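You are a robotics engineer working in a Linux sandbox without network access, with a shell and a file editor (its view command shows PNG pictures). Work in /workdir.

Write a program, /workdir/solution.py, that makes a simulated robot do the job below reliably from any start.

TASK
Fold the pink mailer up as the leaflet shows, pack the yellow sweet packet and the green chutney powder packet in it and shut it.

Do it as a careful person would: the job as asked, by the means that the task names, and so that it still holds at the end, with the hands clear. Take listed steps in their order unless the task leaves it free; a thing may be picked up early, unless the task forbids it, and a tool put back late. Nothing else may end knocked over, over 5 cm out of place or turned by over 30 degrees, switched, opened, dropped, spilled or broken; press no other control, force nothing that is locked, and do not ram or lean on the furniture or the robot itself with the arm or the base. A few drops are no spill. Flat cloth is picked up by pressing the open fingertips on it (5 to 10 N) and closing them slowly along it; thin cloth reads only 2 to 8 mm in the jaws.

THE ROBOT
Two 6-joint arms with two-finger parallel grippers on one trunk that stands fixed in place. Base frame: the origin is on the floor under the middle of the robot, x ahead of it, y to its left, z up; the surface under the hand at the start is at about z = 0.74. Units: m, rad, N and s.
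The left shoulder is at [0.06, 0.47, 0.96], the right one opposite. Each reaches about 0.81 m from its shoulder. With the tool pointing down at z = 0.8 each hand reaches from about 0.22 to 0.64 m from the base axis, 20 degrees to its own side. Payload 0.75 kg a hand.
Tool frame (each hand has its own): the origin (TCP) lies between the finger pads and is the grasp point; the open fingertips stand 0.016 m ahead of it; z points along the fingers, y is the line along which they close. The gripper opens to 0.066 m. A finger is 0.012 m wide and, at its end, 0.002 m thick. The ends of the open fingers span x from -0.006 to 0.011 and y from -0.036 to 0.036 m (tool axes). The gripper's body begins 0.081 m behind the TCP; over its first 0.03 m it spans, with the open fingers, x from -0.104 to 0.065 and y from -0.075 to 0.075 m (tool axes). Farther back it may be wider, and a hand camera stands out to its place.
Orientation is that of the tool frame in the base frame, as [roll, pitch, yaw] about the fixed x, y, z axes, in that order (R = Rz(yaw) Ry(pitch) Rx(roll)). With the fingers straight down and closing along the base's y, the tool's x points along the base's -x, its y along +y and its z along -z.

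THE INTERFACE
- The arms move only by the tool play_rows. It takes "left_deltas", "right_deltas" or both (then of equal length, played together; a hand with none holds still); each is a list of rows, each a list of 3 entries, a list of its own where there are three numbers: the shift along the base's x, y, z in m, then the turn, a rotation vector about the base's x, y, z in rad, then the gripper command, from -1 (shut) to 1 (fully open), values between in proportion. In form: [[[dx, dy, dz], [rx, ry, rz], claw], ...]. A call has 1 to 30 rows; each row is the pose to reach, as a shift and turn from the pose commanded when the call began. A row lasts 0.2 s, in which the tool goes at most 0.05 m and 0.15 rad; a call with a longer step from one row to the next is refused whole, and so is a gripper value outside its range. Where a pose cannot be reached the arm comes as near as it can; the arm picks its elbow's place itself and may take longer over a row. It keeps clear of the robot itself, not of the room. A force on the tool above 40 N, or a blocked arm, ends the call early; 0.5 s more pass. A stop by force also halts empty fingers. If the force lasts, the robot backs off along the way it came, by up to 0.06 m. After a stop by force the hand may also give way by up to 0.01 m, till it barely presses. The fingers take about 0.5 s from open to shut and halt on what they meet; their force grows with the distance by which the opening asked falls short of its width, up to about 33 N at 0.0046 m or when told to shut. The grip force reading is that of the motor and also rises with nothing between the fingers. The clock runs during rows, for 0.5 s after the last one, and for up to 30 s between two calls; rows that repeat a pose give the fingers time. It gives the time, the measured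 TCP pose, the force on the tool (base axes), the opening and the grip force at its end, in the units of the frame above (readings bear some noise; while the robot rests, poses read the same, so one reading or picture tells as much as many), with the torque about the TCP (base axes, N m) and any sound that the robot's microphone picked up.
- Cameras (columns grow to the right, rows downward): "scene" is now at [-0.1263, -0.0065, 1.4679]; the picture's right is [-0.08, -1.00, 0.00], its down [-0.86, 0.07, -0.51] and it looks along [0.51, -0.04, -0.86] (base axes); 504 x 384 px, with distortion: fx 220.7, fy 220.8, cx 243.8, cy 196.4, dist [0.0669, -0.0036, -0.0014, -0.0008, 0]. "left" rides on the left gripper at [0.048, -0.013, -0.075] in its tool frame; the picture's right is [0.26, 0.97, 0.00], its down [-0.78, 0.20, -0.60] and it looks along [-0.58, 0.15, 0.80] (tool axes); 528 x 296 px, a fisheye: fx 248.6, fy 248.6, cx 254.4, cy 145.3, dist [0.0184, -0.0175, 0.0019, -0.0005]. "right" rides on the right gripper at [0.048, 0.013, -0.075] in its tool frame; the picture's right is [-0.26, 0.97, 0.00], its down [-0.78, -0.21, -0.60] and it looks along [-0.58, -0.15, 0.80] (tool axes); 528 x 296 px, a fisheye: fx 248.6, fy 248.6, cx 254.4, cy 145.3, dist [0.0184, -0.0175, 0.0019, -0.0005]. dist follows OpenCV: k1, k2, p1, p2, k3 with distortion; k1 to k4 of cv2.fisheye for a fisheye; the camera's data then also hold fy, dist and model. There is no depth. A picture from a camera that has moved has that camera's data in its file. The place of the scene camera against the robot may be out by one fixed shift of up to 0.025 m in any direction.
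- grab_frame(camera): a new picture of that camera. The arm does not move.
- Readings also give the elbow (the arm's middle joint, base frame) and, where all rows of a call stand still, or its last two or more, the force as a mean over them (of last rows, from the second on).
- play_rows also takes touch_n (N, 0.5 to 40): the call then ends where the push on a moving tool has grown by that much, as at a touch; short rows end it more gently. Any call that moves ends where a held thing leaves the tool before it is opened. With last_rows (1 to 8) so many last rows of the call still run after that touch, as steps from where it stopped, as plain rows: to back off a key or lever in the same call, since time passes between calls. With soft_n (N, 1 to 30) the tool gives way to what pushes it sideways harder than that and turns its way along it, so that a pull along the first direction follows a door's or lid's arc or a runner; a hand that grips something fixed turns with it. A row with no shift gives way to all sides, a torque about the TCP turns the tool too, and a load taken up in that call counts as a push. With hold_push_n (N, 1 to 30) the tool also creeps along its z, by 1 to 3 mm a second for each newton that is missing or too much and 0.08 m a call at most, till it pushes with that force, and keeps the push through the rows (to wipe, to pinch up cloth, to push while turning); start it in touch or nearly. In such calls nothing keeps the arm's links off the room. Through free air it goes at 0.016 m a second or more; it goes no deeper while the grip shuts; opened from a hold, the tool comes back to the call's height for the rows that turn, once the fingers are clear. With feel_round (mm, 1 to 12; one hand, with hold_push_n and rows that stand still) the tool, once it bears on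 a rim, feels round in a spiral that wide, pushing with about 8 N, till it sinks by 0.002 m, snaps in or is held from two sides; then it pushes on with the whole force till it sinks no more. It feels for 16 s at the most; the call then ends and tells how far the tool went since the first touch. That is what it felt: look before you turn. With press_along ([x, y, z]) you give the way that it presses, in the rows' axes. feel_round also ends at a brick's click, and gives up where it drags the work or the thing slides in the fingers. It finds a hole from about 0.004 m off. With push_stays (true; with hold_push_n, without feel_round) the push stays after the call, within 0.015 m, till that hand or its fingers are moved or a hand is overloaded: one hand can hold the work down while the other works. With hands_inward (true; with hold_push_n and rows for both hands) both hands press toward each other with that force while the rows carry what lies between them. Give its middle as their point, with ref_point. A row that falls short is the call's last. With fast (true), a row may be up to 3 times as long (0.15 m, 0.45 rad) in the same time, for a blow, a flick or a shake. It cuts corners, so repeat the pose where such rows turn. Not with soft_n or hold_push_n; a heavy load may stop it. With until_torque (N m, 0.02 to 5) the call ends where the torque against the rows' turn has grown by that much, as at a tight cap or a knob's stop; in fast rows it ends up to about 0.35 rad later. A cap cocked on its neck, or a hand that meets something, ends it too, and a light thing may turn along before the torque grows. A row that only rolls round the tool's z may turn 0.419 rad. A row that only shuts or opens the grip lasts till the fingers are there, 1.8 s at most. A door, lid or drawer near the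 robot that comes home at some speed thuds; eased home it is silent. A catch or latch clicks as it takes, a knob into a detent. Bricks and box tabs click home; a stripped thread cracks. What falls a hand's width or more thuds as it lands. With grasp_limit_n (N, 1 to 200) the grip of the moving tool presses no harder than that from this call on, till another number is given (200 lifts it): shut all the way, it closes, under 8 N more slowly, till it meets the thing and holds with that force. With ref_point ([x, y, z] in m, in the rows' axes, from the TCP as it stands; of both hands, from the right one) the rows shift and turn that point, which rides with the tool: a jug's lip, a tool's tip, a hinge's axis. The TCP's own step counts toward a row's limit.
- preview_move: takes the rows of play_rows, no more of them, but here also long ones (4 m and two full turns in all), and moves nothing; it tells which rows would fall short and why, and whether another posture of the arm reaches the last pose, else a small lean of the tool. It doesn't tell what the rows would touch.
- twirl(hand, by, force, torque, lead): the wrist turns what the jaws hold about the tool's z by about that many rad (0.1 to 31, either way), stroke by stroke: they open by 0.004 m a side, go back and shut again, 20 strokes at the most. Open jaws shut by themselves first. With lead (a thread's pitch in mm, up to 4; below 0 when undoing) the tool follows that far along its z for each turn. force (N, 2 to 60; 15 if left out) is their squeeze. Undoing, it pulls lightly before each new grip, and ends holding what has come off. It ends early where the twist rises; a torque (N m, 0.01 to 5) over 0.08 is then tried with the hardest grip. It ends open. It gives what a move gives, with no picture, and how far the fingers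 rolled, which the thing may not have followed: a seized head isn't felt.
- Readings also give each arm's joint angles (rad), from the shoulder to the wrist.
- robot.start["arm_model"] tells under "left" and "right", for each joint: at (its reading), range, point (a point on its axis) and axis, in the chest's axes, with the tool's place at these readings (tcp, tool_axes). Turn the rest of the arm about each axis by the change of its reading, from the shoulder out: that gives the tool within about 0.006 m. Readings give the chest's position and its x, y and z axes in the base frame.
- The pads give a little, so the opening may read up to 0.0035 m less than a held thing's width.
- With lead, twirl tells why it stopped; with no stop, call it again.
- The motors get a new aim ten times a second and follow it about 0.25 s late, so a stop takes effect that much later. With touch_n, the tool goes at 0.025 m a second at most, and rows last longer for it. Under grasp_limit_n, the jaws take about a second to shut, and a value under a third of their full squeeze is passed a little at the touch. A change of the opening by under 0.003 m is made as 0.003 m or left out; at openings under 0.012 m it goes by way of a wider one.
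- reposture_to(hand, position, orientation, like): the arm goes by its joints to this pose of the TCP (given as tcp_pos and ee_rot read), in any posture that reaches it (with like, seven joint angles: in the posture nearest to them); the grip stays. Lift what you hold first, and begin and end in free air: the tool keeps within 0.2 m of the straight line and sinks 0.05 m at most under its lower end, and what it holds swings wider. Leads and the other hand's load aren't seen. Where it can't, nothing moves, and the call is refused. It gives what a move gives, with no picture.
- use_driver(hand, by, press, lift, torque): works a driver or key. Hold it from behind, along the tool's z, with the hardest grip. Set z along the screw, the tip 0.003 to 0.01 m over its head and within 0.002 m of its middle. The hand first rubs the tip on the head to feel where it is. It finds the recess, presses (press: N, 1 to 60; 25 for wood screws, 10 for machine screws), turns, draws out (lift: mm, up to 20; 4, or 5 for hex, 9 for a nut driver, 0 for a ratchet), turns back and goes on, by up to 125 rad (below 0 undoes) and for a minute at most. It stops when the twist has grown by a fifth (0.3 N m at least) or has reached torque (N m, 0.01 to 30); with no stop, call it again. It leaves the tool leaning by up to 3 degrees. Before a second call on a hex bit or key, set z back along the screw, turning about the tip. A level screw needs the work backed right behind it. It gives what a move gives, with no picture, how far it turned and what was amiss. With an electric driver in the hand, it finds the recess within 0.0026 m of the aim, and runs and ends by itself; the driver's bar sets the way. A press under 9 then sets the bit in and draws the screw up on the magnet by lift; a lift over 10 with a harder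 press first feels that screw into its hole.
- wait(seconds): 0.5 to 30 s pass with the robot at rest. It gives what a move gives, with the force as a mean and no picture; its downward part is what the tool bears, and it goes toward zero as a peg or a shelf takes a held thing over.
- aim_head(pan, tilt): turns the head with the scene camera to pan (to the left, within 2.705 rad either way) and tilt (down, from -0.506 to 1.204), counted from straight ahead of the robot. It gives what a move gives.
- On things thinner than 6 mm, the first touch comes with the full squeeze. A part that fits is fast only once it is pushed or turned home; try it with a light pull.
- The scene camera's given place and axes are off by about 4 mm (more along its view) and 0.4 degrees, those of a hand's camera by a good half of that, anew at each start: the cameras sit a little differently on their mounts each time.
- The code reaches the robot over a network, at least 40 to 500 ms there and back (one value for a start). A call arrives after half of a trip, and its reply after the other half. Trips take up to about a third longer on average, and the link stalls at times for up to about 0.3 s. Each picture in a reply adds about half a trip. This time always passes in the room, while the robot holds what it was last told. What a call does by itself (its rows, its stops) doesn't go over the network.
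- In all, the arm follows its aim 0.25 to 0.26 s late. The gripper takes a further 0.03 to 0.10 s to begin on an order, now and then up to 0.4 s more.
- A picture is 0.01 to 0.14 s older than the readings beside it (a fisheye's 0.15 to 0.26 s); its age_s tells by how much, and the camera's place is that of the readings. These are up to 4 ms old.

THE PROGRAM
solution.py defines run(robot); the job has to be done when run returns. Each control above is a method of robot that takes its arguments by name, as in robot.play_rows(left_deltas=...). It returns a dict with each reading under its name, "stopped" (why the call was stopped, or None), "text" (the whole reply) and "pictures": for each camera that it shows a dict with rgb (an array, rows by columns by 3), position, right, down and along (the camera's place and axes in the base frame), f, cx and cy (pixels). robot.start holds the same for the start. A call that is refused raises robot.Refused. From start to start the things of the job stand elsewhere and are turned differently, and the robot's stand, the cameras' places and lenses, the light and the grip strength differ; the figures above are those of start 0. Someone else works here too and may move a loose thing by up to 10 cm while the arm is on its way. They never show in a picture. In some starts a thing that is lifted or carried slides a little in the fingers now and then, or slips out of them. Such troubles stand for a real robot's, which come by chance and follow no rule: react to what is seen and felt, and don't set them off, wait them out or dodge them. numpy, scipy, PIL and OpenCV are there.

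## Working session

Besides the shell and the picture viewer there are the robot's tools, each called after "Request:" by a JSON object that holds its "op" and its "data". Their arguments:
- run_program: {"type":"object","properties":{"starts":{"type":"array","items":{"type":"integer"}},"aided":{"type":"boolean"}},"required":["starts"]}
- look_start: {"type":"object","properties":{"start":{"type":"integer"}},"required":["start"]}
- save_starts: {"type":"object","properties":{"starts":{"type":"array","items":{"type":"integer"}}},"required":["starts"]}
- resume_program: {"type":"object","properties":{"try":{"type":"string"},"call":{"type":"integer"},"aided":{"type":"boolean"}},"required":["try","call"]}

Start 0 reads:
t: 0.0
left_tcp_pos: [0.2753, 0.0889, 1.0726]
left_ee_rot: [3.122, -0.012, 3.137]
left_force: [-0.2, 0.2, -0.1]
left_wrist_torque: [-0.02, 0.02, 0.04]
left_grip_width: 0.0661
left_gripper_force: 0.1
left_joint angles: [1.056, 0.3, 0.0, 1.127, 0.002, 1.738, 1.049]
left_elbow: [0.132, 0.3429, 1.2289]
right_tcp_pos: [0.3216, -0.1464, 1.034]
right_ee_rot: [-3.124, -0.014, -3.138]
right_force: [0.2, 0.2, -0.7]
right_wrist_torque: [-0.02, -0.02, 0.02]
right_grip_width: 0.0661
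right_gripper_force: 0.0
right_joint angles: [0.89, 0.211, 0.0, 1.384, 0.0, 1.571, 0.887]
right_elbow: [0.1361, -0.3759, 1.241]
chest position: [0.0002, -0.0001, 0.9601]
chest axes: [[1.0, -0.0002, 0.0], [0.0002, 1.0, 0.0], [0.0, 0.0, 1.0]]
head pan, tilt: [-0.08, 1.033]
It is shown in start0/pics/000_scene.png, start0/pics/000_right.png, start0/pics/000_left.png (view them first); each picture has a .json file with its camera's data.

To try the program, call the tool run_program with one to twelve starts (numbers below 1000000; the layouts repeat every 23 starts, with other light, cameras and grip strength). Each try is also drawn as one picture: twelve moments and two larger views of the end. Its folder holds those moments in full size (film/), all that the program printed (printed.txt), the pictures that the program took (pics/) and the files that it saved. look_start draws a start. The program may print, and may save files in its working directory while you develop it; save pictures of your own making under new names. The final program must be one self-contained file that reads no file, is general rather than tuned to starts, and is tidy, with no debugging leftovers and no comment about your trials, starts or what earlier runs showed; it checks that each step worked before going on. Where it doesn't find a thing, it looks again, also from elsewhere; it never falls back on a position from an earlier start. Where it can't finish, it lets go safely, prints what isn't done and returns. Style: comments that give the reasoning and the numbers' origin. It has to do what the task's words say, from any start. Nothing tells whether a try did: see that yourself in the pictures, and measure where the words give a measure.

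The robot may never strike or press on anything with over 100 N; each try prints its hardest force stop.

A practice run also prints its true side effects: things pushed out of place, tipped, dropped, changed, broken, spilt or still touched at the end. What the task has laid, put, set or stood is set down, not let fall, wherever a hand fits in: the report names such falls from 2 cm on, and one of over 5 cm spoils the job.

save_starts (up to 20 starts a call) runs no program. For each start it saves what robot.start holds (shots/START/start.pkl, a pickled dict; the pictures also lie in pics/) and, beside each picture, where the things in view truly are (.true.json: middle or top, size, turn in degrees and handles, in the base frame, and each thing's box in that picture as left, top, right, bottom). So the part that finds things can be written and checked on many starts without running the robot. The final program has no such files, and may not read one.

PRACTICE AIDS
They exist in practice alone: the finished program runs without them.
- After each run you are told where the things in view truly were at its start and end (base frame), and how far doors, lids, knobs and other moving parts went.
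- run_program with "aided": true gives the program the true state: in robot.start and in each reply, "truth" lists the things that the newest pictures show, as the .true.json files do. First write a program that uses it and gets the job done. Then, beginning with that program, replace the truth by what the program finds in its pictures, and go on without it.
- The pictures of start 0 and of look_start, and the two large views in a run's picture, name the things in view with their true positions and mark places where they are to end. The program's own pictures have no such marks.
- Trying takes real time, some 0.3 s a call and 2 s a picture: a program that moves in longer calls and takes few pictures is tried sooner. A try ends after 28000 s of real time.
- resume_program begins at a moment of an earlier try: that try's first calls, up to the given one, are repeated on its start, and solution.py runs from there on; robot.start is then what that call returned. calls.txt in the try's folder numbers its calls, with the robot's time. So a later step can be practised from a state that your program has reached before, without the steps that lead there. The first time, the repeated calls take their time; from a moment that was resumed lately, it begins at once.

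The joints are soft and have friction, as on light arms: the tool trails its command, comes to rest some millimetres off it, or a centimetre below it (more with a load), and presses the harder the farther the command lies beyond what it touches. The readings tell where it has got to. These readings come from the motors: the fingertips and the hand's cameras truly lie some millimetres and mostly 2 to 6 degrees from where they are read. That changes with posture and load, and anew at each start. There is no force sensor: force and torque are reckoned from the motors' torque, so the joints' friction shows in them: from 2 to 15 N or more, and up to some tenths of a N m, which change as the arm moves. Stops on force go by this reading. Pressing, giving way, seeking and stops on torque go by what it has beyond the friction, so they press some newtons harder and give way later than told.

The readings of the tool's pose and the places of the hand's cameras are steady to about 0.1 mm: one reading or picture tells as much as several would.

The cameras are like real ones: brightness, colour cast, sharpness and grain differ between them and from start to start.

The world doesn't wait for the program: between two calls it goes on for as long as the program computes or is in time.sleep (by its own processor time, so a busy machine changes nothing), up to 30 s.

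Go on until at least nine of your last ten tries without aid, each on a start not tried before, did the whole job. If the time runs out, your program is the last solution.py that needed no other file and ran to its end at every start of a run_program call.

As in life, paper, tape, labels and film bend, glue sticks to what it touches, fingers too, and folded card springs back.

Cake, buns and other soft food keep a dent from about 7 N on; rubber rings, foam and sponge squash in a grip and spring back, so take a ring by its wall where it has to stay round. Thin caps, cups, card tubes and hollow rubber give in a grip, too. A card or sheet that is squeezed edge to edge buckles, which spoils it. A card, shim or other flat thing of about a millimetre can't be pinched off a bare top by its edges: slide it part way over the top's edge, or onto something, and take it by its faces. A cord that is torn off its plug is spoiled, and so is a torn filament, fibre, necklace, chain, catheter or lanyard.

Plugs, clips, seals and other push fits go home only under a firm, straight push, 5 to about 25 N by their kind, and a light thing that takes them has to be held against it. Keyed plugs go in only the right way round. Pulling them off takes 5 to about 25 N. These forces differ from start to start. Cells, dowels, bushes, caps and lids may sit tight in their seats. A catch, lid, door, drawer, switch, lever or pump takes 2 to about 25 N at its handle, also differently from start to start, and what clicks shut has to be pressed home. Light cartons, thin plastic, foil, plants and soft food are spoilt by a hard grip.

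```bash
cd /workdir; ls -laR . | head -50; cat start0/pics/*.json; nproc; free -g; python3 -c "import cv2, scipy, numpy; print(cv2.__version__, scipy.__version__, numpy.__version__)"
```

```text
.:
total 16
drwxr-xr-x  4 agent agent 4096 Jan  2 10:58 .
drwxr-xr-x 22 root  root  4096 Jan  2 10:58 ..
drwxr-xr-x  2 agent agent 4096 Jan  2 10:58 pics
drwxr-xr-x  3 agent agent 4096 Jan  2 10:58 start0

./pics:
total 8
drwxr-xr-x 2 agent agent 4096 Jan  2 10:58 .
drwxr-xr-x 4 agent agent 4096 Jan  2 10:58 ..

./start0:
total 12
drwxr-xr-x 3 agent agent 4096 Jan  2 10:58 .
drwxr-xr-x 4 agent agent 4096 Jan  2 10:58 ..
drwxr-xr-x 2 agent agent 4096 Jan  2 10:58 pics

./start0/pics:
total 792
drwxr-xr-x 2 agent agent   4096 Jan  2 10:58 .
drwxr-xr-x 3 agent agent   4096 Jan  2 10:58 ..
-rw-r--r-- 1 agent agent    272 Jan  1  1970 000_left.json
-rw-r--r-- 1 agent agent 254349 Jan  1  1970 000_left.png
-rw-r--r-- 1 agent agent    277 Jan  1  1970 000_right.json
-rw-r--r-- 1 agent agent 255986 Jan  1  1970 000_right.png
-rw-r--r-- 1 agent agent    281 Jan  1  1970 000_scene.json
-rw-r--r-- 1 agent agent 271633 Jan  1  1970 000_scene.png
{"position": [0.2285, 0.0743, 1.1485], "right": [-0.2482, 0.9684, 0.0229], "down": [0.784, 0.1869, 0.592], "along": [0.569, 0.1649, -0.8056], "f": 248.6, "cx": 254.4, "cy": 145.3, "fy": 248.6, "dist": [0.0184, -0.0175, 0.0019, -0.0005], "model": "fisheye", "age_s": 0.246}{"position": [0.2748, -0.1328, 1.1096], "right": [0.2534, 0.9672, -0.0196], "down": [0.7846, -0.1937, 0.589], "along": [0.5659, -0.1646, -0.8079], "f": 248.6, "cx": 254.4, "cy": 145.3, "fy": 248.6, "dist": [0.0184, -0.0175, 0.0019, -0.0005], "model": "fisheye", "age_s": 0.229}{"position": [-0.1263, -0.0065, 1.4679], "right": [-0.0805, -0.9968, 0.0], "down": [-0.8565, 0.0692, -0.5115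], "along": [0.5098, -0.0412, -0.8593], "f": 220.7, "cx": 243.8, "cy": 196.4, "fy": 220.8, "dist": [0.0669, -0.0036, -0.0014, -0.0008, 0], "model": "radial", "age_s": 0.043}2
               total        used        free      shared  buff/cache   available
Mem:               3           0           3           0           0           3
Swap:              0           0           0
4.12.0 1.16.1 2.3.5
```

View /workdir/start0/pics/000_scene.png

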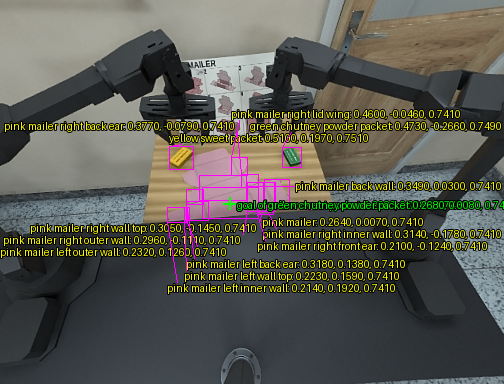

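View /workdir/start0/pics/000_right.png

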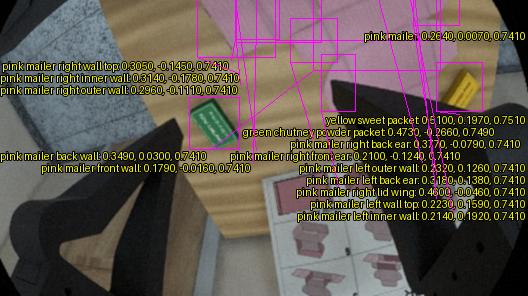

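View /workdir/start0/pics/000_left.png

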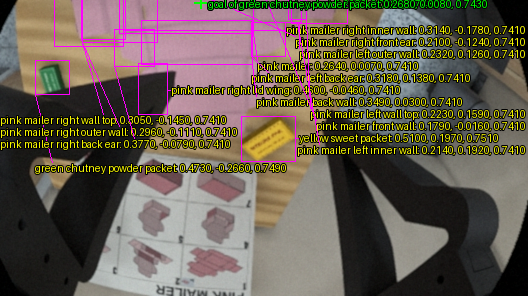

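Request:
{"op": "save_starts", "data": {"starts": [0,1,2,3,4,5,6,7,8,9,10,11]}}

```text
shots/0: start.pkl, pics/000_scene.true.json, pics/000_right.true.json, pics/000_left.true.json
shots/1: start.pkl, pics/000_scene.true.json, pics/000_right.true.json, pics/000_left.true.json
shots/2: start.pkl, pics/000_scene.true.json, pics/000_right.true.json, pics/000_left.true.json
shots/3: start.pkl, pics/000_scene.true.json, pics/000_right.true.json, pics/000_left.true.json
shots/4: start.pkl, pics/000_scene.true.json, pics/000_right.true.json, pics/000_left.true.json
shots/5: start.pkl, pics/000_scene.true.json, pics/000_right.true.json, pics/000_left.true.json
shots/6: start.pkl, pics/000_scene.true.json, pics/000_right.true.json, pics/000_left.true.json
shots/7: start.pkl, pics/000_scene.true.json, pics/000_right.true.json, pics/000_left.true.json
shots/8: start.pkl, pics/000_scene.true.json, pics/000_right.true.json, pics/000_left.true.json
shots/9: start.pkl, pics/000_scene.true.json, pics/000_right.true.json, pics/000_left.true.json
shots/10: start.pkl, pics/000_scene.true.json, pics/000_right.true.json, pics/000_left.true.json
shots/11: start.pkl, pics/000_scene.true.json, pics/000_right.true.json, pics/000_left.true.json
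```

```bash
cd /workdir; ls -R shots/0; cat shots/0/pics/000_scene.true.json; echo; python3 -c "
import pickle
d=pickle.load(open('shots/0/start.pkl','rb'))
for k,v in d.items():
    if k!='pictures': print(k,':',v)
for k,v in d['pictures'].items():
    print(k,{a:(b if a!='rgb' else b.shape) for a,b in v.items()})
"
```

```text
shots/0:
pics
start.pkl

shots/0/pics:
000_left.json
000_left.png
000_left.true.json
000_right.json
000_right.png
000_right.true.json
000_scene.json
000_scene.png
000_scene.true.json
{"time_s": 0.0, "things": [{"name": "pink mailer", "centre": [0.264, 0.007, 0.741], "size": [0.181, 0.113, 0.003], "yaw": -75.0, "tilt": 0, "foot_top_z": [0.74, 0.743], "box": [202, 187, 258, 218]}, {"name": "yellow sweet packet", "centre": [0.51, 0.197, 0.751], "size": [0.095, 0.052, 0.022], "yaw": 143.0, "tilt": 0, "foot_top_z": [0.74, 0.762], "box": [169, 146, 193, 169]}, {"name": "pink mailer inside", "top": [0.268, 0.008, 0.743], "size": [0.137, 0.086], "yaw": -75.0}, {"name": "green chutney powder packet", "centre": [0.473, -0.266, 0.749], "size": [0.085, 0.048, 0.018], "yaw": -167.0, "tilt": 0, "foot_top_z": [0.74, 0.758], "box": [282, 147, 301, 167]}, {"name": "pink mailer right wall top", "centre": [0.305, -0.145, 0.741], "moves": "turns", "axis": [-0.97, -0.26, 0.0], "pivot": [0.304, -0.141, 0.741], "now": 0.0, "shut_open": [90.0, 0.0], "box": [263, 182, 275, 206]}, {"name": "pink mailer right inner wall", "centre": [0.314, -0.178, 0.741], "handles": [[0.32, -0.2, 0.741]], "moves": "turns", "axis": [-0.97, -0.26, 0.0], "pivot": [0.306, -0.148, 0.741], "now": 0.0, "shut_open": [90.0, 0.0], "box": [264, 179, 289, 205]}, {"name": "pink mailer right outer wall", "centre": [0.296, -0.111, 0.741], "moves": "turns", "axis": [-0.97, -0.26, 0.0], "pivot": [0.288,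 -0.08, 0.741], "now": -0.0, "shut_open": [90.0, 0.0], "box": [247, 182, 274, 211]}, {"name": "pink mailer right back ear", "centre": [0.377, -0.079, 0.741], "handles": [[0.378, -0.099, 0.741]], "moves": "turns", "axis": [-0.97, -0.26, 0.0], "pivot": [0.372, -0.054, 0.741], "now": 0.0, "shut_open": [90.0, 0.0], "box": [241, 174, 258, 187]}, {"name": "pink mailer right front ear", "centre": [0.21, -0.124, 0.741], "handles": [[0.218, -0.142, 0.741]], "moves": "turns", "axis": [-0.97, -0.26, 0.0], "pivot": [0.201, -0.1, 0.741], "now": -0.0, "shut_open": [90.0, 0.0], "box": [257, 208, 273, 214]}, {"name": "pink mailer left outer wall", "centre": [0.232, 0.126, 0.741], "moves": "turns", "axis": [0.97, 0.26, 0.0], "pivot": [0.24, 0.095, 0.741], "now": -0.0, "shut_open": [90.0, 0.0], "box": [186, 201, 208, 220]}, {"name": "pink mailer left back ear", "centre": [0.318, 0.138, 0.741], "handles": [[0.309, 0.156, 0.741]], "moves": "turns", "axis": [0.97, 0.26, 0.0], "pivot": [0.327, 0.115, 0.741], "now": 0.0, "shut_open": [90.0, 0.0], "box": [186, 189, 203, 204]}, {"name": "pink mailer right lid wing", "centre": [0.46, -0.046, 0.741], "handles": [[0.476, -0.065, 0.741]], "moves": "turns", "axis": [-0.97, -0.26, 0.0], "pivot": [0.451, -0.024, 0.741], "now": 0.0, "shut_open": [90.0, 0.0], "box": [231, 157, 247, 175]}, {"name": "pink mailer back wall", "centre": [0.349, 0.03, 0.741], "moves": "turns", "axis": [0.26, -0.97, 0.0], "pivot": [0.318, 0.022, 0.741], "now": -0.0, "shut_open": [90.0, 0.0], "box": [199, 175, 246, 200]}, {"name": "pink mailer left wall top", "centre": [0.223, 0.159, 0.741], "moves": "turns", "axis": [0.97, 0.26, 0.0], "pivot": [0.224, 0.156, 0.741], "now": 0.0, "shut_open": [90.0, 0.0], "box": [184, 207, 189, 220]}, {"name": "pink mailer front wall", "centre":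 [0.179, -0.016, 0.741], "moves": "turns", "axis": [-0.26, 0.97, 0.0], "pivot": [0.209, -0.007, 0.741], "now": 0.0, "shut_open": [90.0, 0.0]}, {"name": "pink mailer left inner wall", "centre": [0.214, 0.192, 0.741], "handles": [[0.208, 0.215, 0.741]], "moves": "turns", "axis": [0.97, 0.26, 0.0], "pivot": [0.222, 0.162, 0.741], "now": 0.0, "shut_open": [90.0, 0.0], "box": [167, 207, 187, 222]}]}
stopped : None
text : t: 0.0
left_tcp_pos: [0.2753, 0.0889, 1.0726]
left_ee_rot: [3.122, -0.012, 3.137]
left_force: [-0.2, 0.2, -0.1]
left_wrist_torque: [-0.02, 0.02, 0.04]
left_grip_width: 0.0661
left_gripper_force: 0.1
left_joint angles: [1.056, 0.3, 0.0, 1.127, 0.002, 1.738, 1.049]
left_elbow: [0.132, 0.3429, 1.2289]
right_tcp_pos: [0.3216, -0.1464, 1.034]
right_ee_rot: [-3.124, -0.014, -3.138]
right_force: [0.2, 0.2, -0.7]
right_wrist_torque: [-0.02, -0.02, 0.02]
right_grip_width: 0.0661
right_gripper_force: 0.0
right_joint angles: [0.89, 0.211, 0.0, 1.384, 0.0, 1.571, 0.887]
right_elbow: [0.1361, -0.3759, 1.241]
chest position: [0.0002, -0.0001, 0.9601]
chest axes: [[1.0, -0.0002, 0.0], [0.0002, 1.0, 0.0], [0.0, 0.0, 1.0]]
head pan, tilt: [-0.08, 1.033]
t : 0.0
left_tcp_pos : [0.2753, 0.0889, 1.0726]
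left_ee_rot : [3.122, -0.012, 3.137]
left_force : [-0.2, 0.2, -0.1]
left_wrist_torque : [-0.02, 0.02, 0.04]
left_grip_width : 0.0661
left_gripper_force : 0.1
left_joint angles : [1.056, 0.3, 0.0, 1.127, 0.002, 1.738, 1.049]
left_elbow : [0.132, 0.3429, 1.2289]
right_tcp_pos : [0.3216, -0.1464, 1.034]
right_ee_rot : [-3.124, -0.014, -3.138]
right_force : [0.2, 0.2, -0.7]
right_wrist_torque : [-0.02, -0.02, 0.02]
right_grip_width : 0.0661
right_gripper_force : 0.0
right_joint angles : [0.89, 0.211, 0.0, 1.384, 0.0, 1.571, 0.887]
right_elbow : [0.1361, -0.3759, 1.241]
chest position : [0.0002, -0.0001, 0.9601]
chest axes : [[1.0, -0.0002, 0.0], [0.0002, 1.0, 0.0], [0.0, 0.0, 1.0]]
head pan, tilt : [-0.08, 1.033]
arm_model : {'left': {'at': [1.0561, 0.29932, 0.0, 1.12696, 0.00105, 1.73835, 1.04947], 'range': [[-3.05433, 3.05433], [-1.81514, 1.22173], [0.0, 0.0], [0.03491, 3.10669], [-3.05433, 3.05433], [-1.8326, 2.19911], [-3.05433, 3.05433]], 'point': [[0.06, 0.47, -0.0481], [0.06, 0.47, 0.0], [0.06, 0.47, 0.0], [0.1316, 0.3435, 0.2691], [0.229, 0.1712, 0.2979], [0.2777, 0.0851, 0.3123], [0.2764, 0.0871, 0.2076]], 'axis': [[0.0, 0.0, -1.0], [0.8704, 0.4923, 0.0], [0.0, 0.0, 0.0], [0.8704, 0.4923, 0.0], [-0.4872, 0.8614, -0.1439], [0.8705, 0.4922, -0.001], [0.0122, -0.0197, 0.9997]], 'slides': [False, False, False, False, False, False, False], 'tcp': [0.2754, 0.089, 0.1126], 'tool_axes': [[-0.9999, 0.0058, 0.0116], [0.0061, 0.9998, 0.0196], [-0.0114, 0.0197, -0.9997]]}, 'right': {'at': [0.89064, 0.21049, 0.0, 1.38387, 0.00087, 1.57027, 0.88575], 'range': [[-3.05433, 3.05433], [-1.81514, 1.22173], [0.0, 0.0], [0.03491, 3.10669], [-3.05433, 3.05433], [-1.8326, 2.19911], [-3.05433, 3.05433]], 'point': [[0.06, -0.47, -0.048], [0.06, -0.47, 0.0], [0.06, -0.47, 0.0], [0.136, -0.376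, 0.2809], [0.2618, -0.2205, 0.2762], [0.3247, -0.1428, 0.2739], [0.3231, -0.1446, 0.1692]], 'axis': [[0.0, 0.0, 1.0], [-0.7775, 0.6289, 0.0], [0.0, 0.0, 0.0], [-0.7775, 0.6289, 0.0], [0.6287, 0.7773, -0.0235], [-0.7775, 0.6289, 0.0008], [-0.0151, -0.0174, -0.9997]], 'slides': [False, False, False, False, False, False, False], 'tcp': [0.3217, -0.1463, 0.0742], 'tool_axes': [[-0.9999, -0.0039, 0.0144], [-0.0042, 0.9998, -0.0174], [-0.0143, -0.0174, -0.9997]]}}
scene {'position': array([-0.1263, -0.0065,  1.4679]), 'right': array([-0.0805, -0.9968,  0.    ]), 'down': array([-0.8565,  0.0692, -0.5115]), 'along': array([ 0.5098, -0.0412, -0.8593]), 'f': 220.7, 'cx': 243.8, 'cy': 196.4, 'fy': 220.8, 'dist': array([ 0.0669, -0.0036, -0.0014, -0.0008,  0.    ]), 'model': 'radial', 'age_s': 0.043, 'rgb': (384, 504, 3)}
right {'position': array([ 0.2748, -0.1328,  1.1096]), 'right': array([ 0.2534,  0.9672, -0.0196]), 'down': array([ 0.7846, -0.1937,  0.589 ]), 'along': array([ 0.5659, -0.1646, -0.8079]), 'f': 248.6, 'cx': 254.4, 'cy': 145.3, 'fy': 248.6, 'dist': array([ 0.0184, -0.0175,  0.0019, -0.0005]), 'model': 'fisheye', 'age_s': 0.229, 'rgb': (296, 528, 3)}
left {'position': array([0.2285, 0.0743, 1.1485]), 'right': array([-0.2482,  0.9684,  0.0229]), 'down': array([0.784 , 0.1869, 0.592 ]), 'along': array([ 0.569 ,  0.1649, -0.8056]), 'f': 248.6, 'cx': 254.4, 'cy': 145.3, 'fy': 248.6, 'dist': array([ 0.0184, -0.0175,  0.0019, -0.0005]), 'model': 'fisheye', 'age_s': 0.246, 'rgb': (296, 528, 3)}
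```

Request:
{"op": "save_starts", "data": {"starts": [12,13,14,15,16,17,18,19,20,21,22]}}

```text
shots/12: start.pkl, pics/000_scene.true.json, pics/000_right.true.json, pics/000_left.true.json
shots/13: start.pkl, pics/000_scene.true.json, pics/000_right.true.json, pics/000_left.true.json
shots/14: start.pkl, pics/000_scene.true.json, pics/000_right.true.json, pics/000_left.true.json
shots/15: start.pkl, pics/000_scene.true.json, pics/000_right.true.json, pics/000_left.true.json
shots/16: start.pkl, pics/000_scene.true.json, pics/000_right.true.json, pics/000_left.true.json
shots/17: start.pkl, pics/000_scene.true.json, pics/000_right.true.json, pics/000_left.true.json
shots/18: start.pkl, pics/000_scene.true.json, pics/000_right.true.json, pics/000_left.true.json
shots/19: start.pkl, pics/000_scene.true.json, pics/000_right.true.json, pics/000_left.true.json
shots/20: start.pkl, pics/000_scene.true.json, pics/000_right.true.json, pics/000_left.true.json
shots/21: start.pkl, pics/000_scene.true.json, pics/000_right.true.json, pics/000_left.true.json
shots/22: start.pkl, pics/000_scene.true.json, pics/000_right.true.json, pics/000_left.true.json
```

```bash
cd /workdir; mkdir -p v; python3 -c "
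import cv2,numpy as np
im=cv2.imread('shots/0/pics/000_scene.png')
cv2.imwrite('v/a.png',cv2.resize(im[30:250,110:370],None,fx=5,fy=5,interpolation=cv2.INTER_CUBIC))
a=cv2.imread('shots/0/pics/000_left.png');b=cv2.imread('shots/0/pics/000_right.png')
cv2.imwrite('v/b.png',cv2.resize(np.vstack([a[::-1,::-1],b[::-1,::-1]]),None,fx=2.2,fy=2.2,interpolation=cv2.INTER_CUBIC))
T=[]
for s in range(24):
    im=cv2.imread(f'shots/{s%23}/pics/000_scene.png')[40:260,100:400].copy()
    cv2.putText(im,str(s),(5,20),0,0.7,(0,255,255),2)
    T.append(im)
cv2.imwrite('v/c.png',np.vstack([np.hstack(T[i*6:i*6+6]) for i in range(4)]))
"
python3 - <<'E'
import json
for s in range(23):
    th={}
    for c in ('scene','left','right'):
        for t in json.load(open(f'/workdir/shots/{s}/pics/000_{c}.true.json'))['things']:
            th[t['name']]=t
    m=th['pink mailer']
    print(s,m['centre'],m['size'],m['yaw'],[(k[:6],v['centre'],v['size'],v['yaw']) for k,v in th.items() if not k.startswith('pink')], len(th))
E
```

```text
0 [0.264, 0.007, 0.741] [0.181, 0.113, 0.003] -75.0 [('yellow', [0.51, 0.197, 0.751], [0.095, 0.052, 0.022], 143.0), ('green ', [0.473, -0.266, 0.749], [0.085, 0.048, 0.018], -167.0)] 16
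1 [0.34, 0.027, 0.741] [0.181, 0.113, 0.003] -68.0 [('yellow', [0.391, 0.265, 0.751], [0.095, 0.052, 0.022], -25.0), ('green ', [0.279, -0.272, 0.749], [0.085, 0.048, 0.018], -178.0)] 16
2 [0.318, 0.007, 0.741] [0.181, 0.113, 0.003] -122.0 [('yellow', [0.423, 0.277, 0.751], [0.095, 0.052, 0.022], 49.0), ('green ', [0.418, -0.259, 0.749], [0.085, 0.048, 0.018], 66.0)] 16
3 [0.334, -0.015, 0.741] [0.181, 0.113, 0.003] -90.0 [('yellow', [0.421, 0.314, 0.751], [0.095, 0.052, 0.022], 158.0), ('green ', [0.551, -0.204, 0.749], [0.085, 0.048, 0.018], -39.0)] 16
4 [0.338, -0.066, 0.741] [0.181, 0.113, 0.003] -79.0 [('yellow', [0.48, 0.184, 0.751], [0.095, 0.052, 0.022], 83.0), ('green ', [0.526, -0.288, 0.749], [0.085, 0.048, 0.018], 75.0)] 16
5 [0.316, 0.008, 0.741] [0.181, 0.113, 0.003] -90.0 [('yellow', [0.488, 0.173, 0.751], [0.095, 0.052, 0.022], 1.0), ('green ', [0.511, -0.198, 0.749], [0.085, 0.048, 0.018], 23.0)] 16
6 [0.294, -0.01, 0.741] [0.181, 0.113, 0.003] -118.0 [('yellow', [0.522, 0.22, 0.751], [0.095, 0.052, 0.022], -86.0), ('green ', [0.32, -0.263, 0.749], [0.085, 0.048, 0.018], -11.0)] 16
7 [0.377, -0.113, 0.741] [0.181, 0.113, 0.003] -96.0 [('yellow', [0.333, 0.194, 0.751], [0.095, 0.052, 0.022], 15.0), ('green ', [0.47, -0.327, 0.749], [0.085, 0.048, 0.018], -63.0)] 16
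8 [0.358, 0.1, 0.741] [0.181, 0.113, 0.003] -111.0 [('yellow', [0.33, 0.367, 0.751], [0.095, 0.052, 0.022], 20.0), ('green ', [0.485, -0.229, 0.749], [0.085, 0.048, 0.018], 177.0)] 16
9 [0.254, 0.083, 0.741] [0.181, 0.113, 0.003] -98.0 [('yellow', [0.389, 0.328, 0.751], [0.095, 0.052, 0.022], 18.0), ('green ', [0.392, -0.147, 0.749], [0.085, 0.048, 0.018], 76.0)] 16
10 [0.34, 0.121, 0.741] [0.181, 0.113, 0.003] -67.0 [('yellow', [0.287, 0.404, 0.751], [0.095, 0.052, 0.022], -135.0), ('green ', [0.303, -0.111, 0.749], [0.085, 0.048, 0.018], 85.0)] 16
11 [0.293, -0.042, 0.741] [0.181, 0.113, 0.003] -71.0 [('yellow', [0.453, 0.183, 0.751], [0.095, 0.052, 0.022], -15.0), ('green ', [0.235, -0.332, 0.749], [0.085, 0.048, 0.018], 50.0)] 16
12 [0.305, 0.051, 0.741] [0.181, 0.113, 0.003] -93.0 [('yellow', [0.401, 0.285, 0.751], [0.095, 0.052, 0.022], -81.0), ('green ', [0.438, -0.18, 0.749], [0.085, 0.048, 0.018], 158.0)] 16
13 [0.289, -0.04, 0.741] [0.181, 0.113, 0.003] -81.0 [('yellow', [0.274, 0.264, 0.751], [0.095, 0.052, 0.022], -56.0), ('green ', [0.509, -0.317, 0.749], [0.085, 0.048, 0.018], -147.0)] 16
14 [0.258, -0.065, 0.741] [0.181, 0.113, 0.003] -91.0 [('yellow', [0.482, 0.192, 0.751], [0.095, 0.052, 0.022], -113.0), ('green ', [0.477, -0.303, 0.749], [0.085, 0.048, 0.018], -134.0)] 16
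15 [0.317, 0.043, 0.741] [0.181, 0.113, 0.003] -91.0 [('yellow', [0.507, 0.253, 0.751], [0.095, 0.052, 0.022], -151.0), ('green ', [0.449, -0.209, 0.749], [0.085, 0.048, 0.018], 170.0)] 16
16 [0.362, -0.042, 0.741] [0.181, 0.113, 0.003] -84.0 [('yellow', [0.5, 0.2, 0.751], [0.095, 0.052, 0.022], -108.0), ('green ', [0.564, -0.233, 0.749], [0.085, 0.048, 0.018], 87.0)] 16
17 [0.355, 0.024, 0.741] [0.181, 0.113, 0.003] -101.0 [('yellow', [0.552, 0.301, 0.751], [0.095, 0.052, 0.022], -77.0), ('green ', [0.513, -0.212, 0.749], [0.085, 0.048, 0.018], -106.0)] 16
18 [0.284, 0.007, 0.741] [0.181, 0.113, 0.003] -108.0 [('yellow', [0.485, 0.227, 0.751], [0.095, 0.052, 0.022], 29.0), ('green ', [0.461, -0.256, 0.749], [0.085, 0.048, 0.018], -53.0)] 16
19 [0.31, -0.066, 0.741] [0.181, 0.113, 0.003] -71.0 [('yellow', [0.584, 0.202, 0.751], [0.095, 0.052, 0.022], 71.0), ('green ', [0.597, -0.267, 0.749], [0.085, 0.048, 0.018], -38.0)] 16
20 [0.344, -0.08, 0.741] [0.181, 0.113, 0.003] -109.0 [('yellow', [0.494, 0.158, 0.751], [0.095, 0.052, 0.022], 48.0), ('green ', [0.499, -0.342, 0.749], [0.085, 0.048, 0.018], -77.0)] 16
21 [0.316, -0.042, 0.741] [0.181, 0.113, 0.003] -107.0 [('yellow', [0.407, 0.278, 0.751], [0.095, 0.052, 0.022], 99.0), ('green ', [0.38, -0.278, 0.749], [0.085, 0.048, 0.018], -154.0)] 16
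22 [0.355, 0.099, 0.741] [0.181, 0.113, 0.003] -109.0 [('yellow', [0.519, 0.298, 0.751], [0.095, 0.052, 0.022], 54.0), ('green ', [0.558, -0.181, 0.749], [0.085, 0.048, 0.018], 109.0)] 16
```

View /workdir/v/a.png

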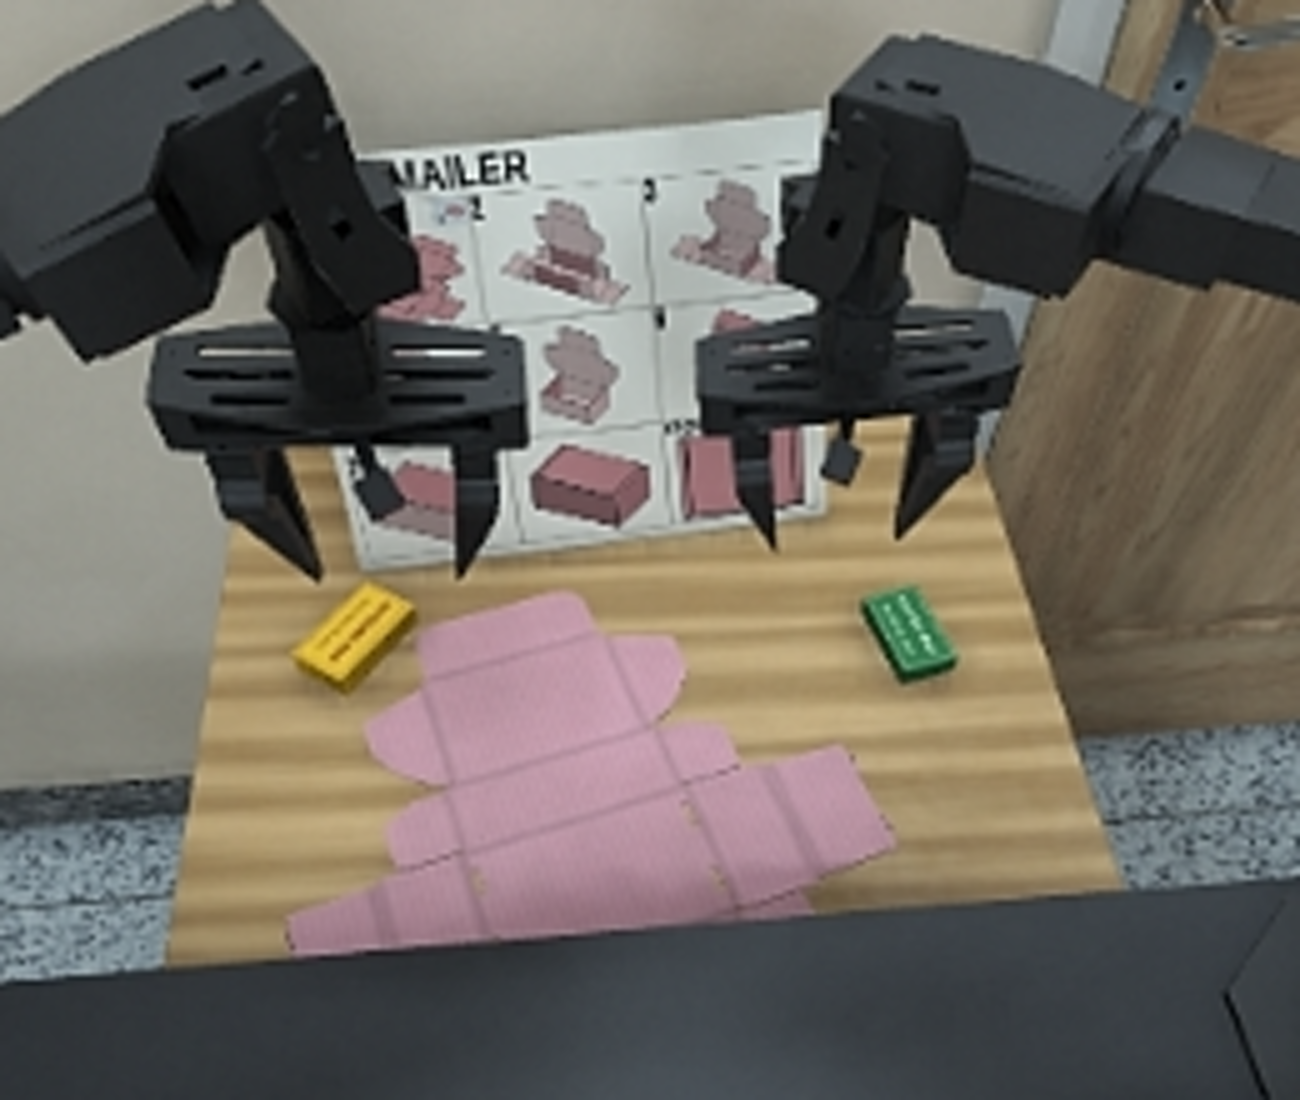

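View /workdir/v/b.png

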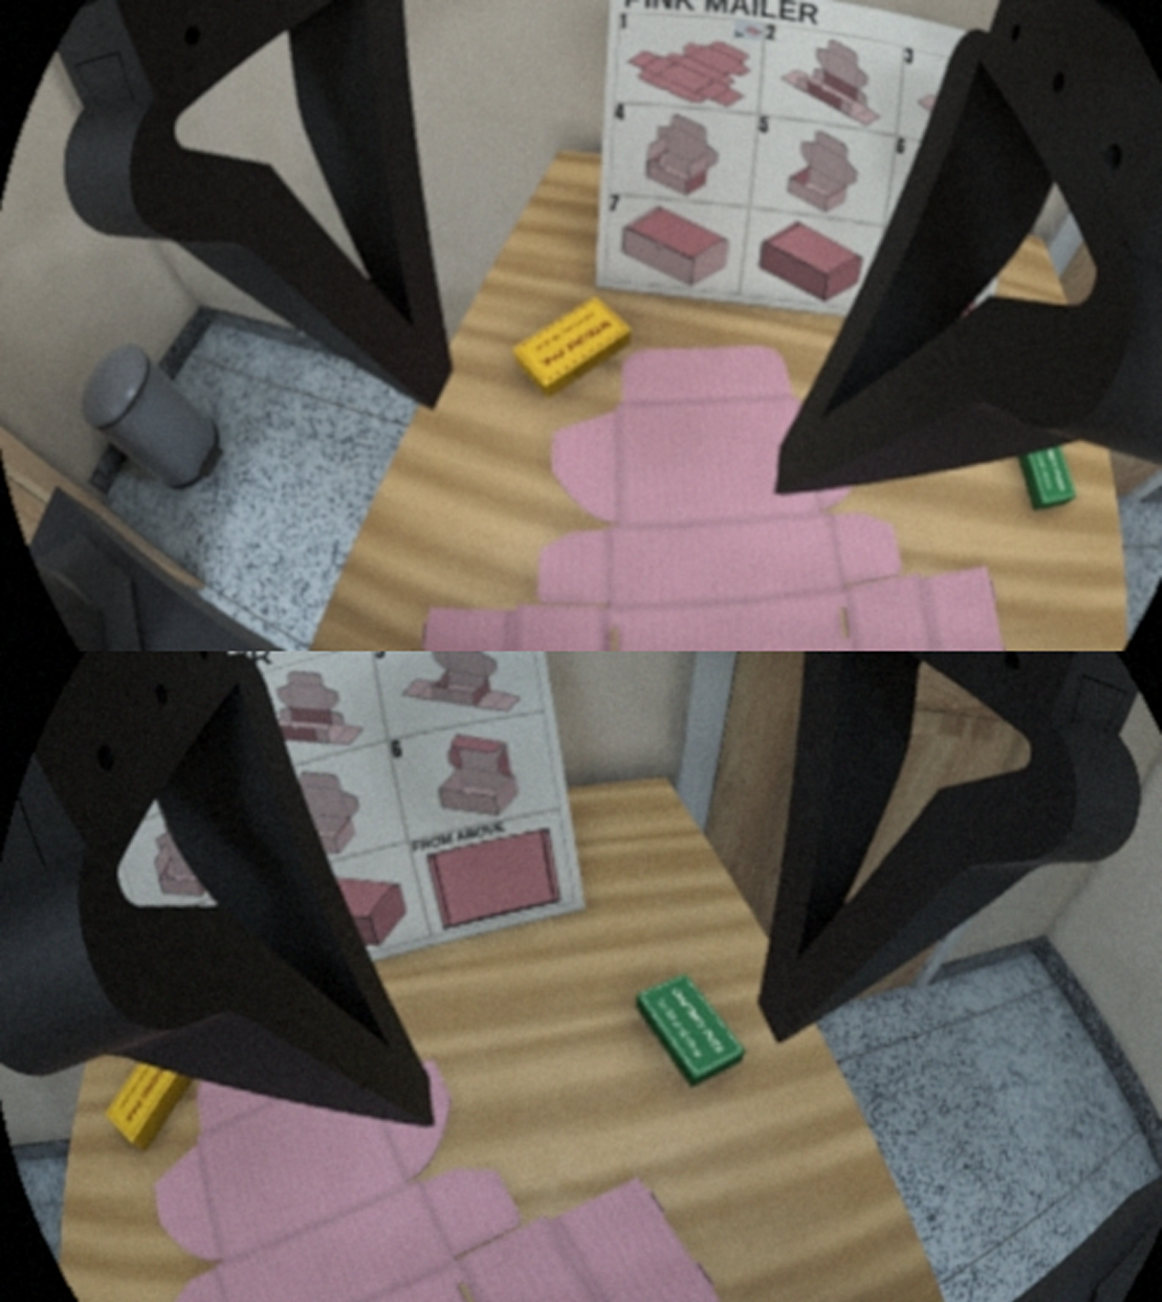

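View /workdir/v/c.png

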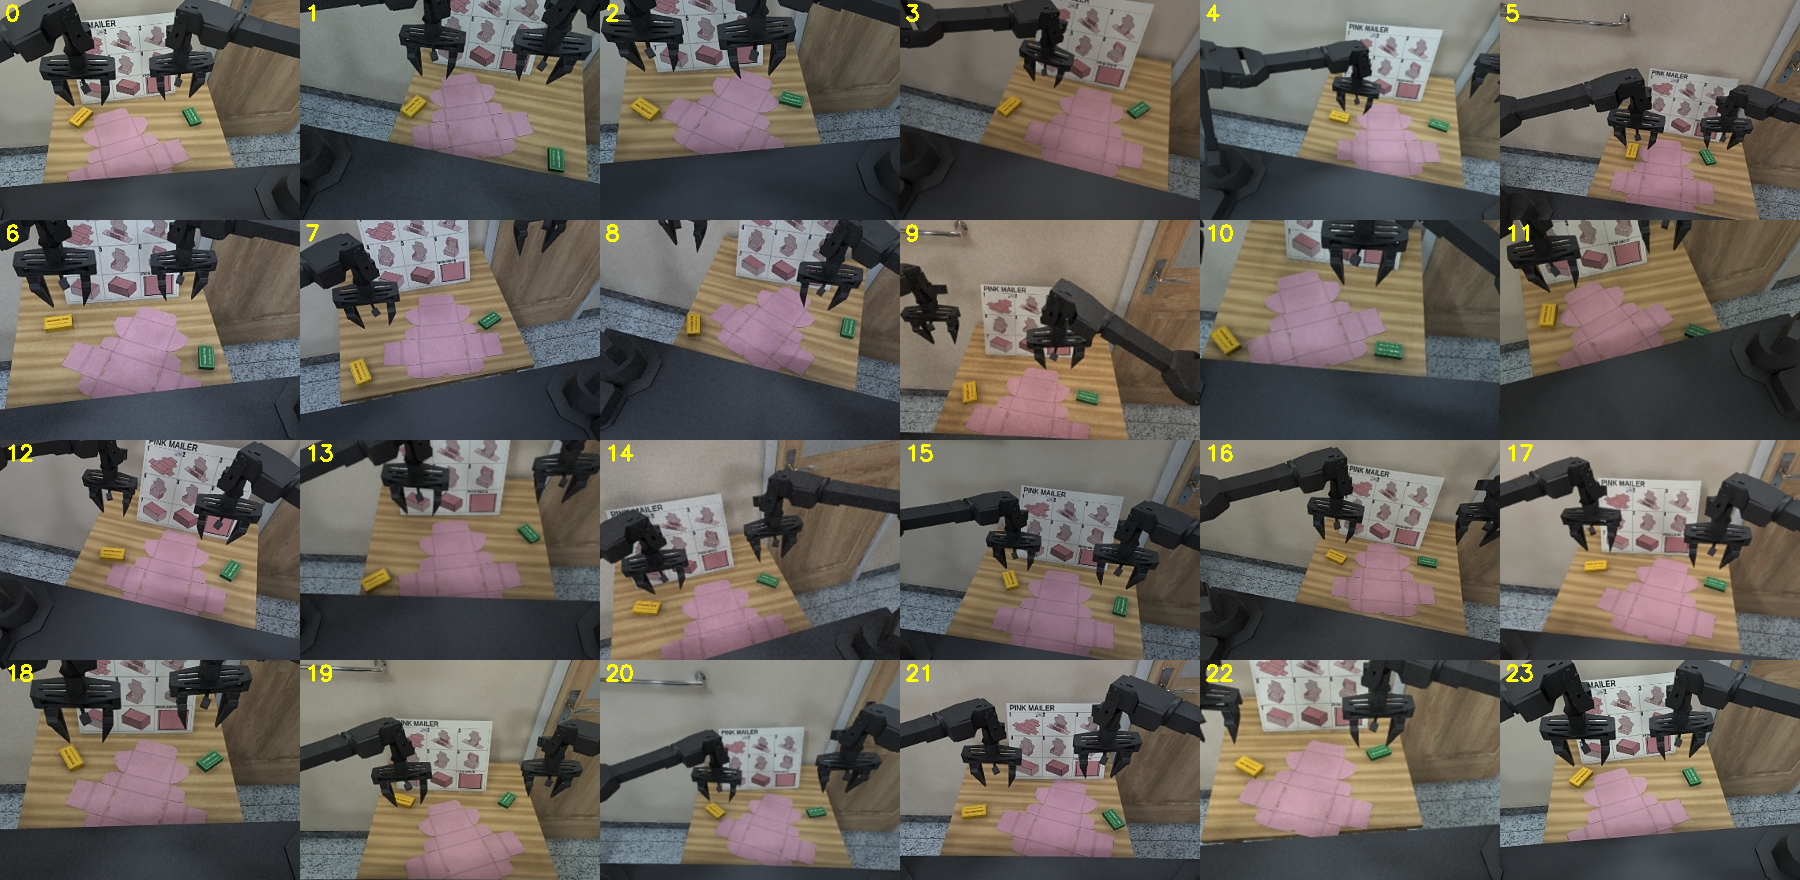

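```bash
cd /workdir; python3 - <<'E'
import json,pickle,numpy as np,cv2
for s in (3,7,16):
    th={}
    for c in ('scene','left','right'):
        for t in json.load(open(f'/workdir/shots/{s}/pics/000_{c}.true.json'))['things']:
            th[t['name']]=t
    if s==3:
        for k,t in th.items(): print(t)
names=set()
for s in range(23):
    for c in ('scene','left','right'):
        for t in json.load(open(f'/workdir/shots/{s}/pics/000_{c}.true.json'))['things']: names.add(t['name'])
print(names)
d=pickle.load(open('shots/0/start.pkl','rb'))
p=d['pictures']['scene']
def ray(p,u,v):
    K=np.array([[p['f'],0,p['cx']],[0,p['fy'],p['cy']],[0,0,1]])
    x,y=cv2.undistortPoints(np.array([[[u,v]]],float),K,p['dist'])[0,0]
    return x*p['right']+y*p['down']+p['along']
for u,v in [(182,143.5),(275,133),(143,224),(334,208),(156,130)]:
    r=ray(p,u,v); print(p['position']+r*(0.74-p['position'][2])/r[2])
E
```

```text
{'name': 'pink mailer', 'centre': [0.334, -0.015, 0.741], 'size': [0.181, 0.113, 0.003], 'yaw': -90.0, 'tilt': 0, 'foot_top_z': [0.74, 0.743]}
{'name': 'yellow sweet packet', 'centre': [0.421, 0.314, 0.751], 'size': [0.095, 0.052, 0.022], 'yaw': 158.0, 'tilt': 0, 'foot_top_z': [0.74, 0.762]}
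{'name': 'pink mailer inside', 'top': [0.338, -0.015, 0.743], 'size': [0.137, 0.086], 'yaw': -90.0}
{'name': 'green chutney powder packet', 'centre': [0.551, -0.204, 0.749], 'size': [0.085, 0.048, 0.018], 'yaw': -39.0, 'tilt': 0, 'foot_top_z': [0.74, 0.758], 'box': [500, 88, 520, 106]}
{'name': 'pink mailer left wall top', 'centre': [0.334, 0.143, 0.741], 'moves': 'turns', 'axis': [1.0, 0.0, 0.0], 'pivot': [0.334, 0.139, 0.741], 'now': 0.0, 'shut_open': [90.0, 0.0]}
{'name': 'pink mailer left inner wall', 'centre': [0.334, 0.177, 0.741], 'handles': [[0.334, 0.2, 0.741]], 'moves': 'turns', 'axis': [1.0, 0.0, 0.0], 'pivot': [0.334, 0.146, 0.741], 'now': 0.0, 'shut_open': [90.0, 0.0]}
{'name': 'pink mailer left back ear', 'centre': [0.421, 0.098, 0.741], 'handles': [[0.417, 0.117, 0.741]], 'moves': 'turns', 'axis': [1.0, 0.0, 0.0], 'pivot': [0.423, 0.073, 0.741], 'now': 0.0, 'shut_open': [90.0, 0.0]}
{'name': 'pink mailer left outer wall', 'centre': [0.334, 0.108, 0.741], 'moves': 'turns', 'axis': [1.0, 0.0, 0.0], 'pivot': [0.334, 0.076, 0.741], 'now': -0.0, 'shut_open': [90.0, 0.0]}
{'name': 'pink mailer left lid wing', 'centre': [0.509, 0.088, 0.741], 'handles': [[0.521, 0.111, 0.741]], 'moves': 'turns', 'axis': [1.0, 0.0, 0.0], 'pivot': [0.507, 0.065, 0.741], 'now': 0.0, 'shut_open': [90.0, 0.0]}
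{'name': 'pink mailer left front ear', 'centre': [0.248, 0.098, 0.741], 'handles': [[0.252, 0.117, 0.741]], 'moves': 'turns', 'axis': [1.0, 0.0, 0.0], 'pivot': [0.246, 0.073, 0.741], 'now': -0.0, 'shut_open': [90.0, 0.0]}
{'name': 'pink mailer back wall', 'centre': [0.423, -0.015, 0.741], 'moves': 'turns', 'axis': [0.0, -1.0, 0.0], 'pivot': [0.391, -0.015, 0.741], 'now': -0.0, 'shut_open': [90.0, 0.0]}
{'name': 'pink mailer lid', 'centre': [0.509, -0.015, 0.741], 'moves': 'turns', 'axis': [0.0, -1.0, 0.0], 'pivot': [0.454, -0.015, 0.741], 'now': -0.0, 'shut_open': [90.0, 0.0], 'box': [521, 81, 534, 111]}
{'name': 'pink mailer front wall', 'centre': [0.247, -0.015, 0.741], 'moves': 'turns', 'axis': [0.0, 1.0, 0.0], 'pivot': [0.278, -0.015, 0.741], 'now': 0.0, 'shut_open': [90.0, 0.0]}
{'name': 'pink mailer tuck flap', 'centre': [0.592, -0.015, 0.741], 'handles': [[0.612, -0.015, 0.741]], 'moves': 'turns', 'axis': [0.0, -1.0, 0.0], 'pivot': [0.563, -0.015, 0.741], 'now': -0.0, 'shut_open': [90.0, 0.0], 'box': [524, 105, 535, 124]}
{'name': 'pink mailer right back ear', 'centre': [0.421, -0.127, 0.741], 'handles': [[0.417, -0.147, 0.741]], 'moves': 'turns', 'axis': [-1.0, 0.0, 0.0], 'pivot': [0.423, -0.102, 0.741], 'now': 0.0, 'shut_open': [90.0, 0.0], 'box': [519, 45, 528, 68]}
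{'name': 'pink mailer right outer wall', 'centre': [0.334, -0.137, 0.741], 'moves': 'turns', 'axis': [-1.0, 0.0, 0.0], 'pivot': [0.334, -0.105, 0.741], 'now': -0.0, 'shut_open': [90.0, 0.0]}
{'green chutney powder packet', 'pink mailer right lid wing', 'pink mailer left outer wall', 'pink mailer left wall top', 'pink mailer left back ear', 'pink mailer back wall', 'pink mailer front wall', 'pink mailer left front ear', 'pink mailer lid', 'pink mailer inside', 'pink mailer', 'pink mailer right inner wall', 'pink mailer right wall top', 'pink mailer left inner wall', 'pink mailer left lid wing', 'pink mailer right back ear', 'pink mailer right outer wall', 'pink mailer right front ear', 'yellow sweet packet', 'pink mailer tuck flap'}
[0.59872277 0.20915799 0.74      ]
[ 0.63114872 -0.21142929  0.74      ]
[0.22109941 0.32161457 0.74      ]
[ 0.22900349 -0.36878077  0.74      ]
[0.68989082 0.33058044 0.74      ]
```

```bash
cd /workdir; cat > solution.py <<'E'
import numpy as np
from scipy.spatial.transform import Rotation as Rot

def frame(z, y):
    z=np.array(z,float); z/=np.linalg.norm(z)
    y=np.array(y,float); y-=z*(y@z); y/=np.linalg.norm(y)
    return np.column_stack([np.cross(y,z),y,z])

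def run(robot):
    s=robot.start
    cmd={h:(np.array(s[h+'_tcp_pos']),Rot.from_euler('xyz',s[h+'_ee_rot']).as_matrix()) for h in ('left','right')}
    grip={'left':1,'right':1}
    def go(**tg):
        n=1
        for h,(p,R) in tg.items():
            n=max(n,int(np.ceil(np.linalg.norm(np.array(p)-cmd[h][0])/0.03)),int(np.ceil(Rot.from_matrix(R@cmd[h][1].T).magnitude()/0.12)))
        kw={}
        for h,(p,R) in tg.items():
            d=np.array(p)-cmd[h][0]; rv=Rot.from_matrix(R@cmd[h][1].T).as_rotvec()
            kw[h+'_deltas']=[[list(d*min(1,(i+1)/n)),list(rv*min(1,(i+1)/n)),grip[h]] for i in range(min(30,n+2))]
            cmd[h]=(np.array(p,float),R)
        r=robot.play_rows(**kw)
        print(r['text']); print(list(r['pictures'].keys()), [k for k in r])
        return r
    D=frame([0,0,-1],[0,1,0])
    go(left=([0.3,0.3,1.05],D),right=([0.3,-0.3,1.05],D))
    robot.grab_frame(camera='scene')
    R=frame([0.55,0,-0.83],[0,1,0])
    for y in (0.13,0.0):
        for z in (1.02,0.92):
            go(left=([0.55 if z>1 else 0.53,y,z],R))
            robot.grab_frame(camera='left')
    go(left=([0.3,0.3,1.05],D))
    for z in (1.02,0.92):
        go(right=([0.55 if z>1 else 0.53,-0.13,z],R))
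        robot.grab_frame(camera='right')
    R=frame([-0.4,0,-0.9],[0,1,0])
    go(right=([0.25,-0.05,0.95],R))
    robot.grab_frame(camera='right')
    go(right=([0.25,-0.13,0.85],R))
    robot.grab_frame(camera='right')
    grip['right']=-1
    go(right=([0.25,-0.13,0.85],R))
    robot.wait(seconds=1)
    robot.grab_frame(camera='right')
    print(robot.preview_move(right_deltas=[[[0.3,0.5,0],[0,0,0],1]]))
    print([a for a in dir(robot) if not a.startswith('_')])
E
```

```text
(no output)
```

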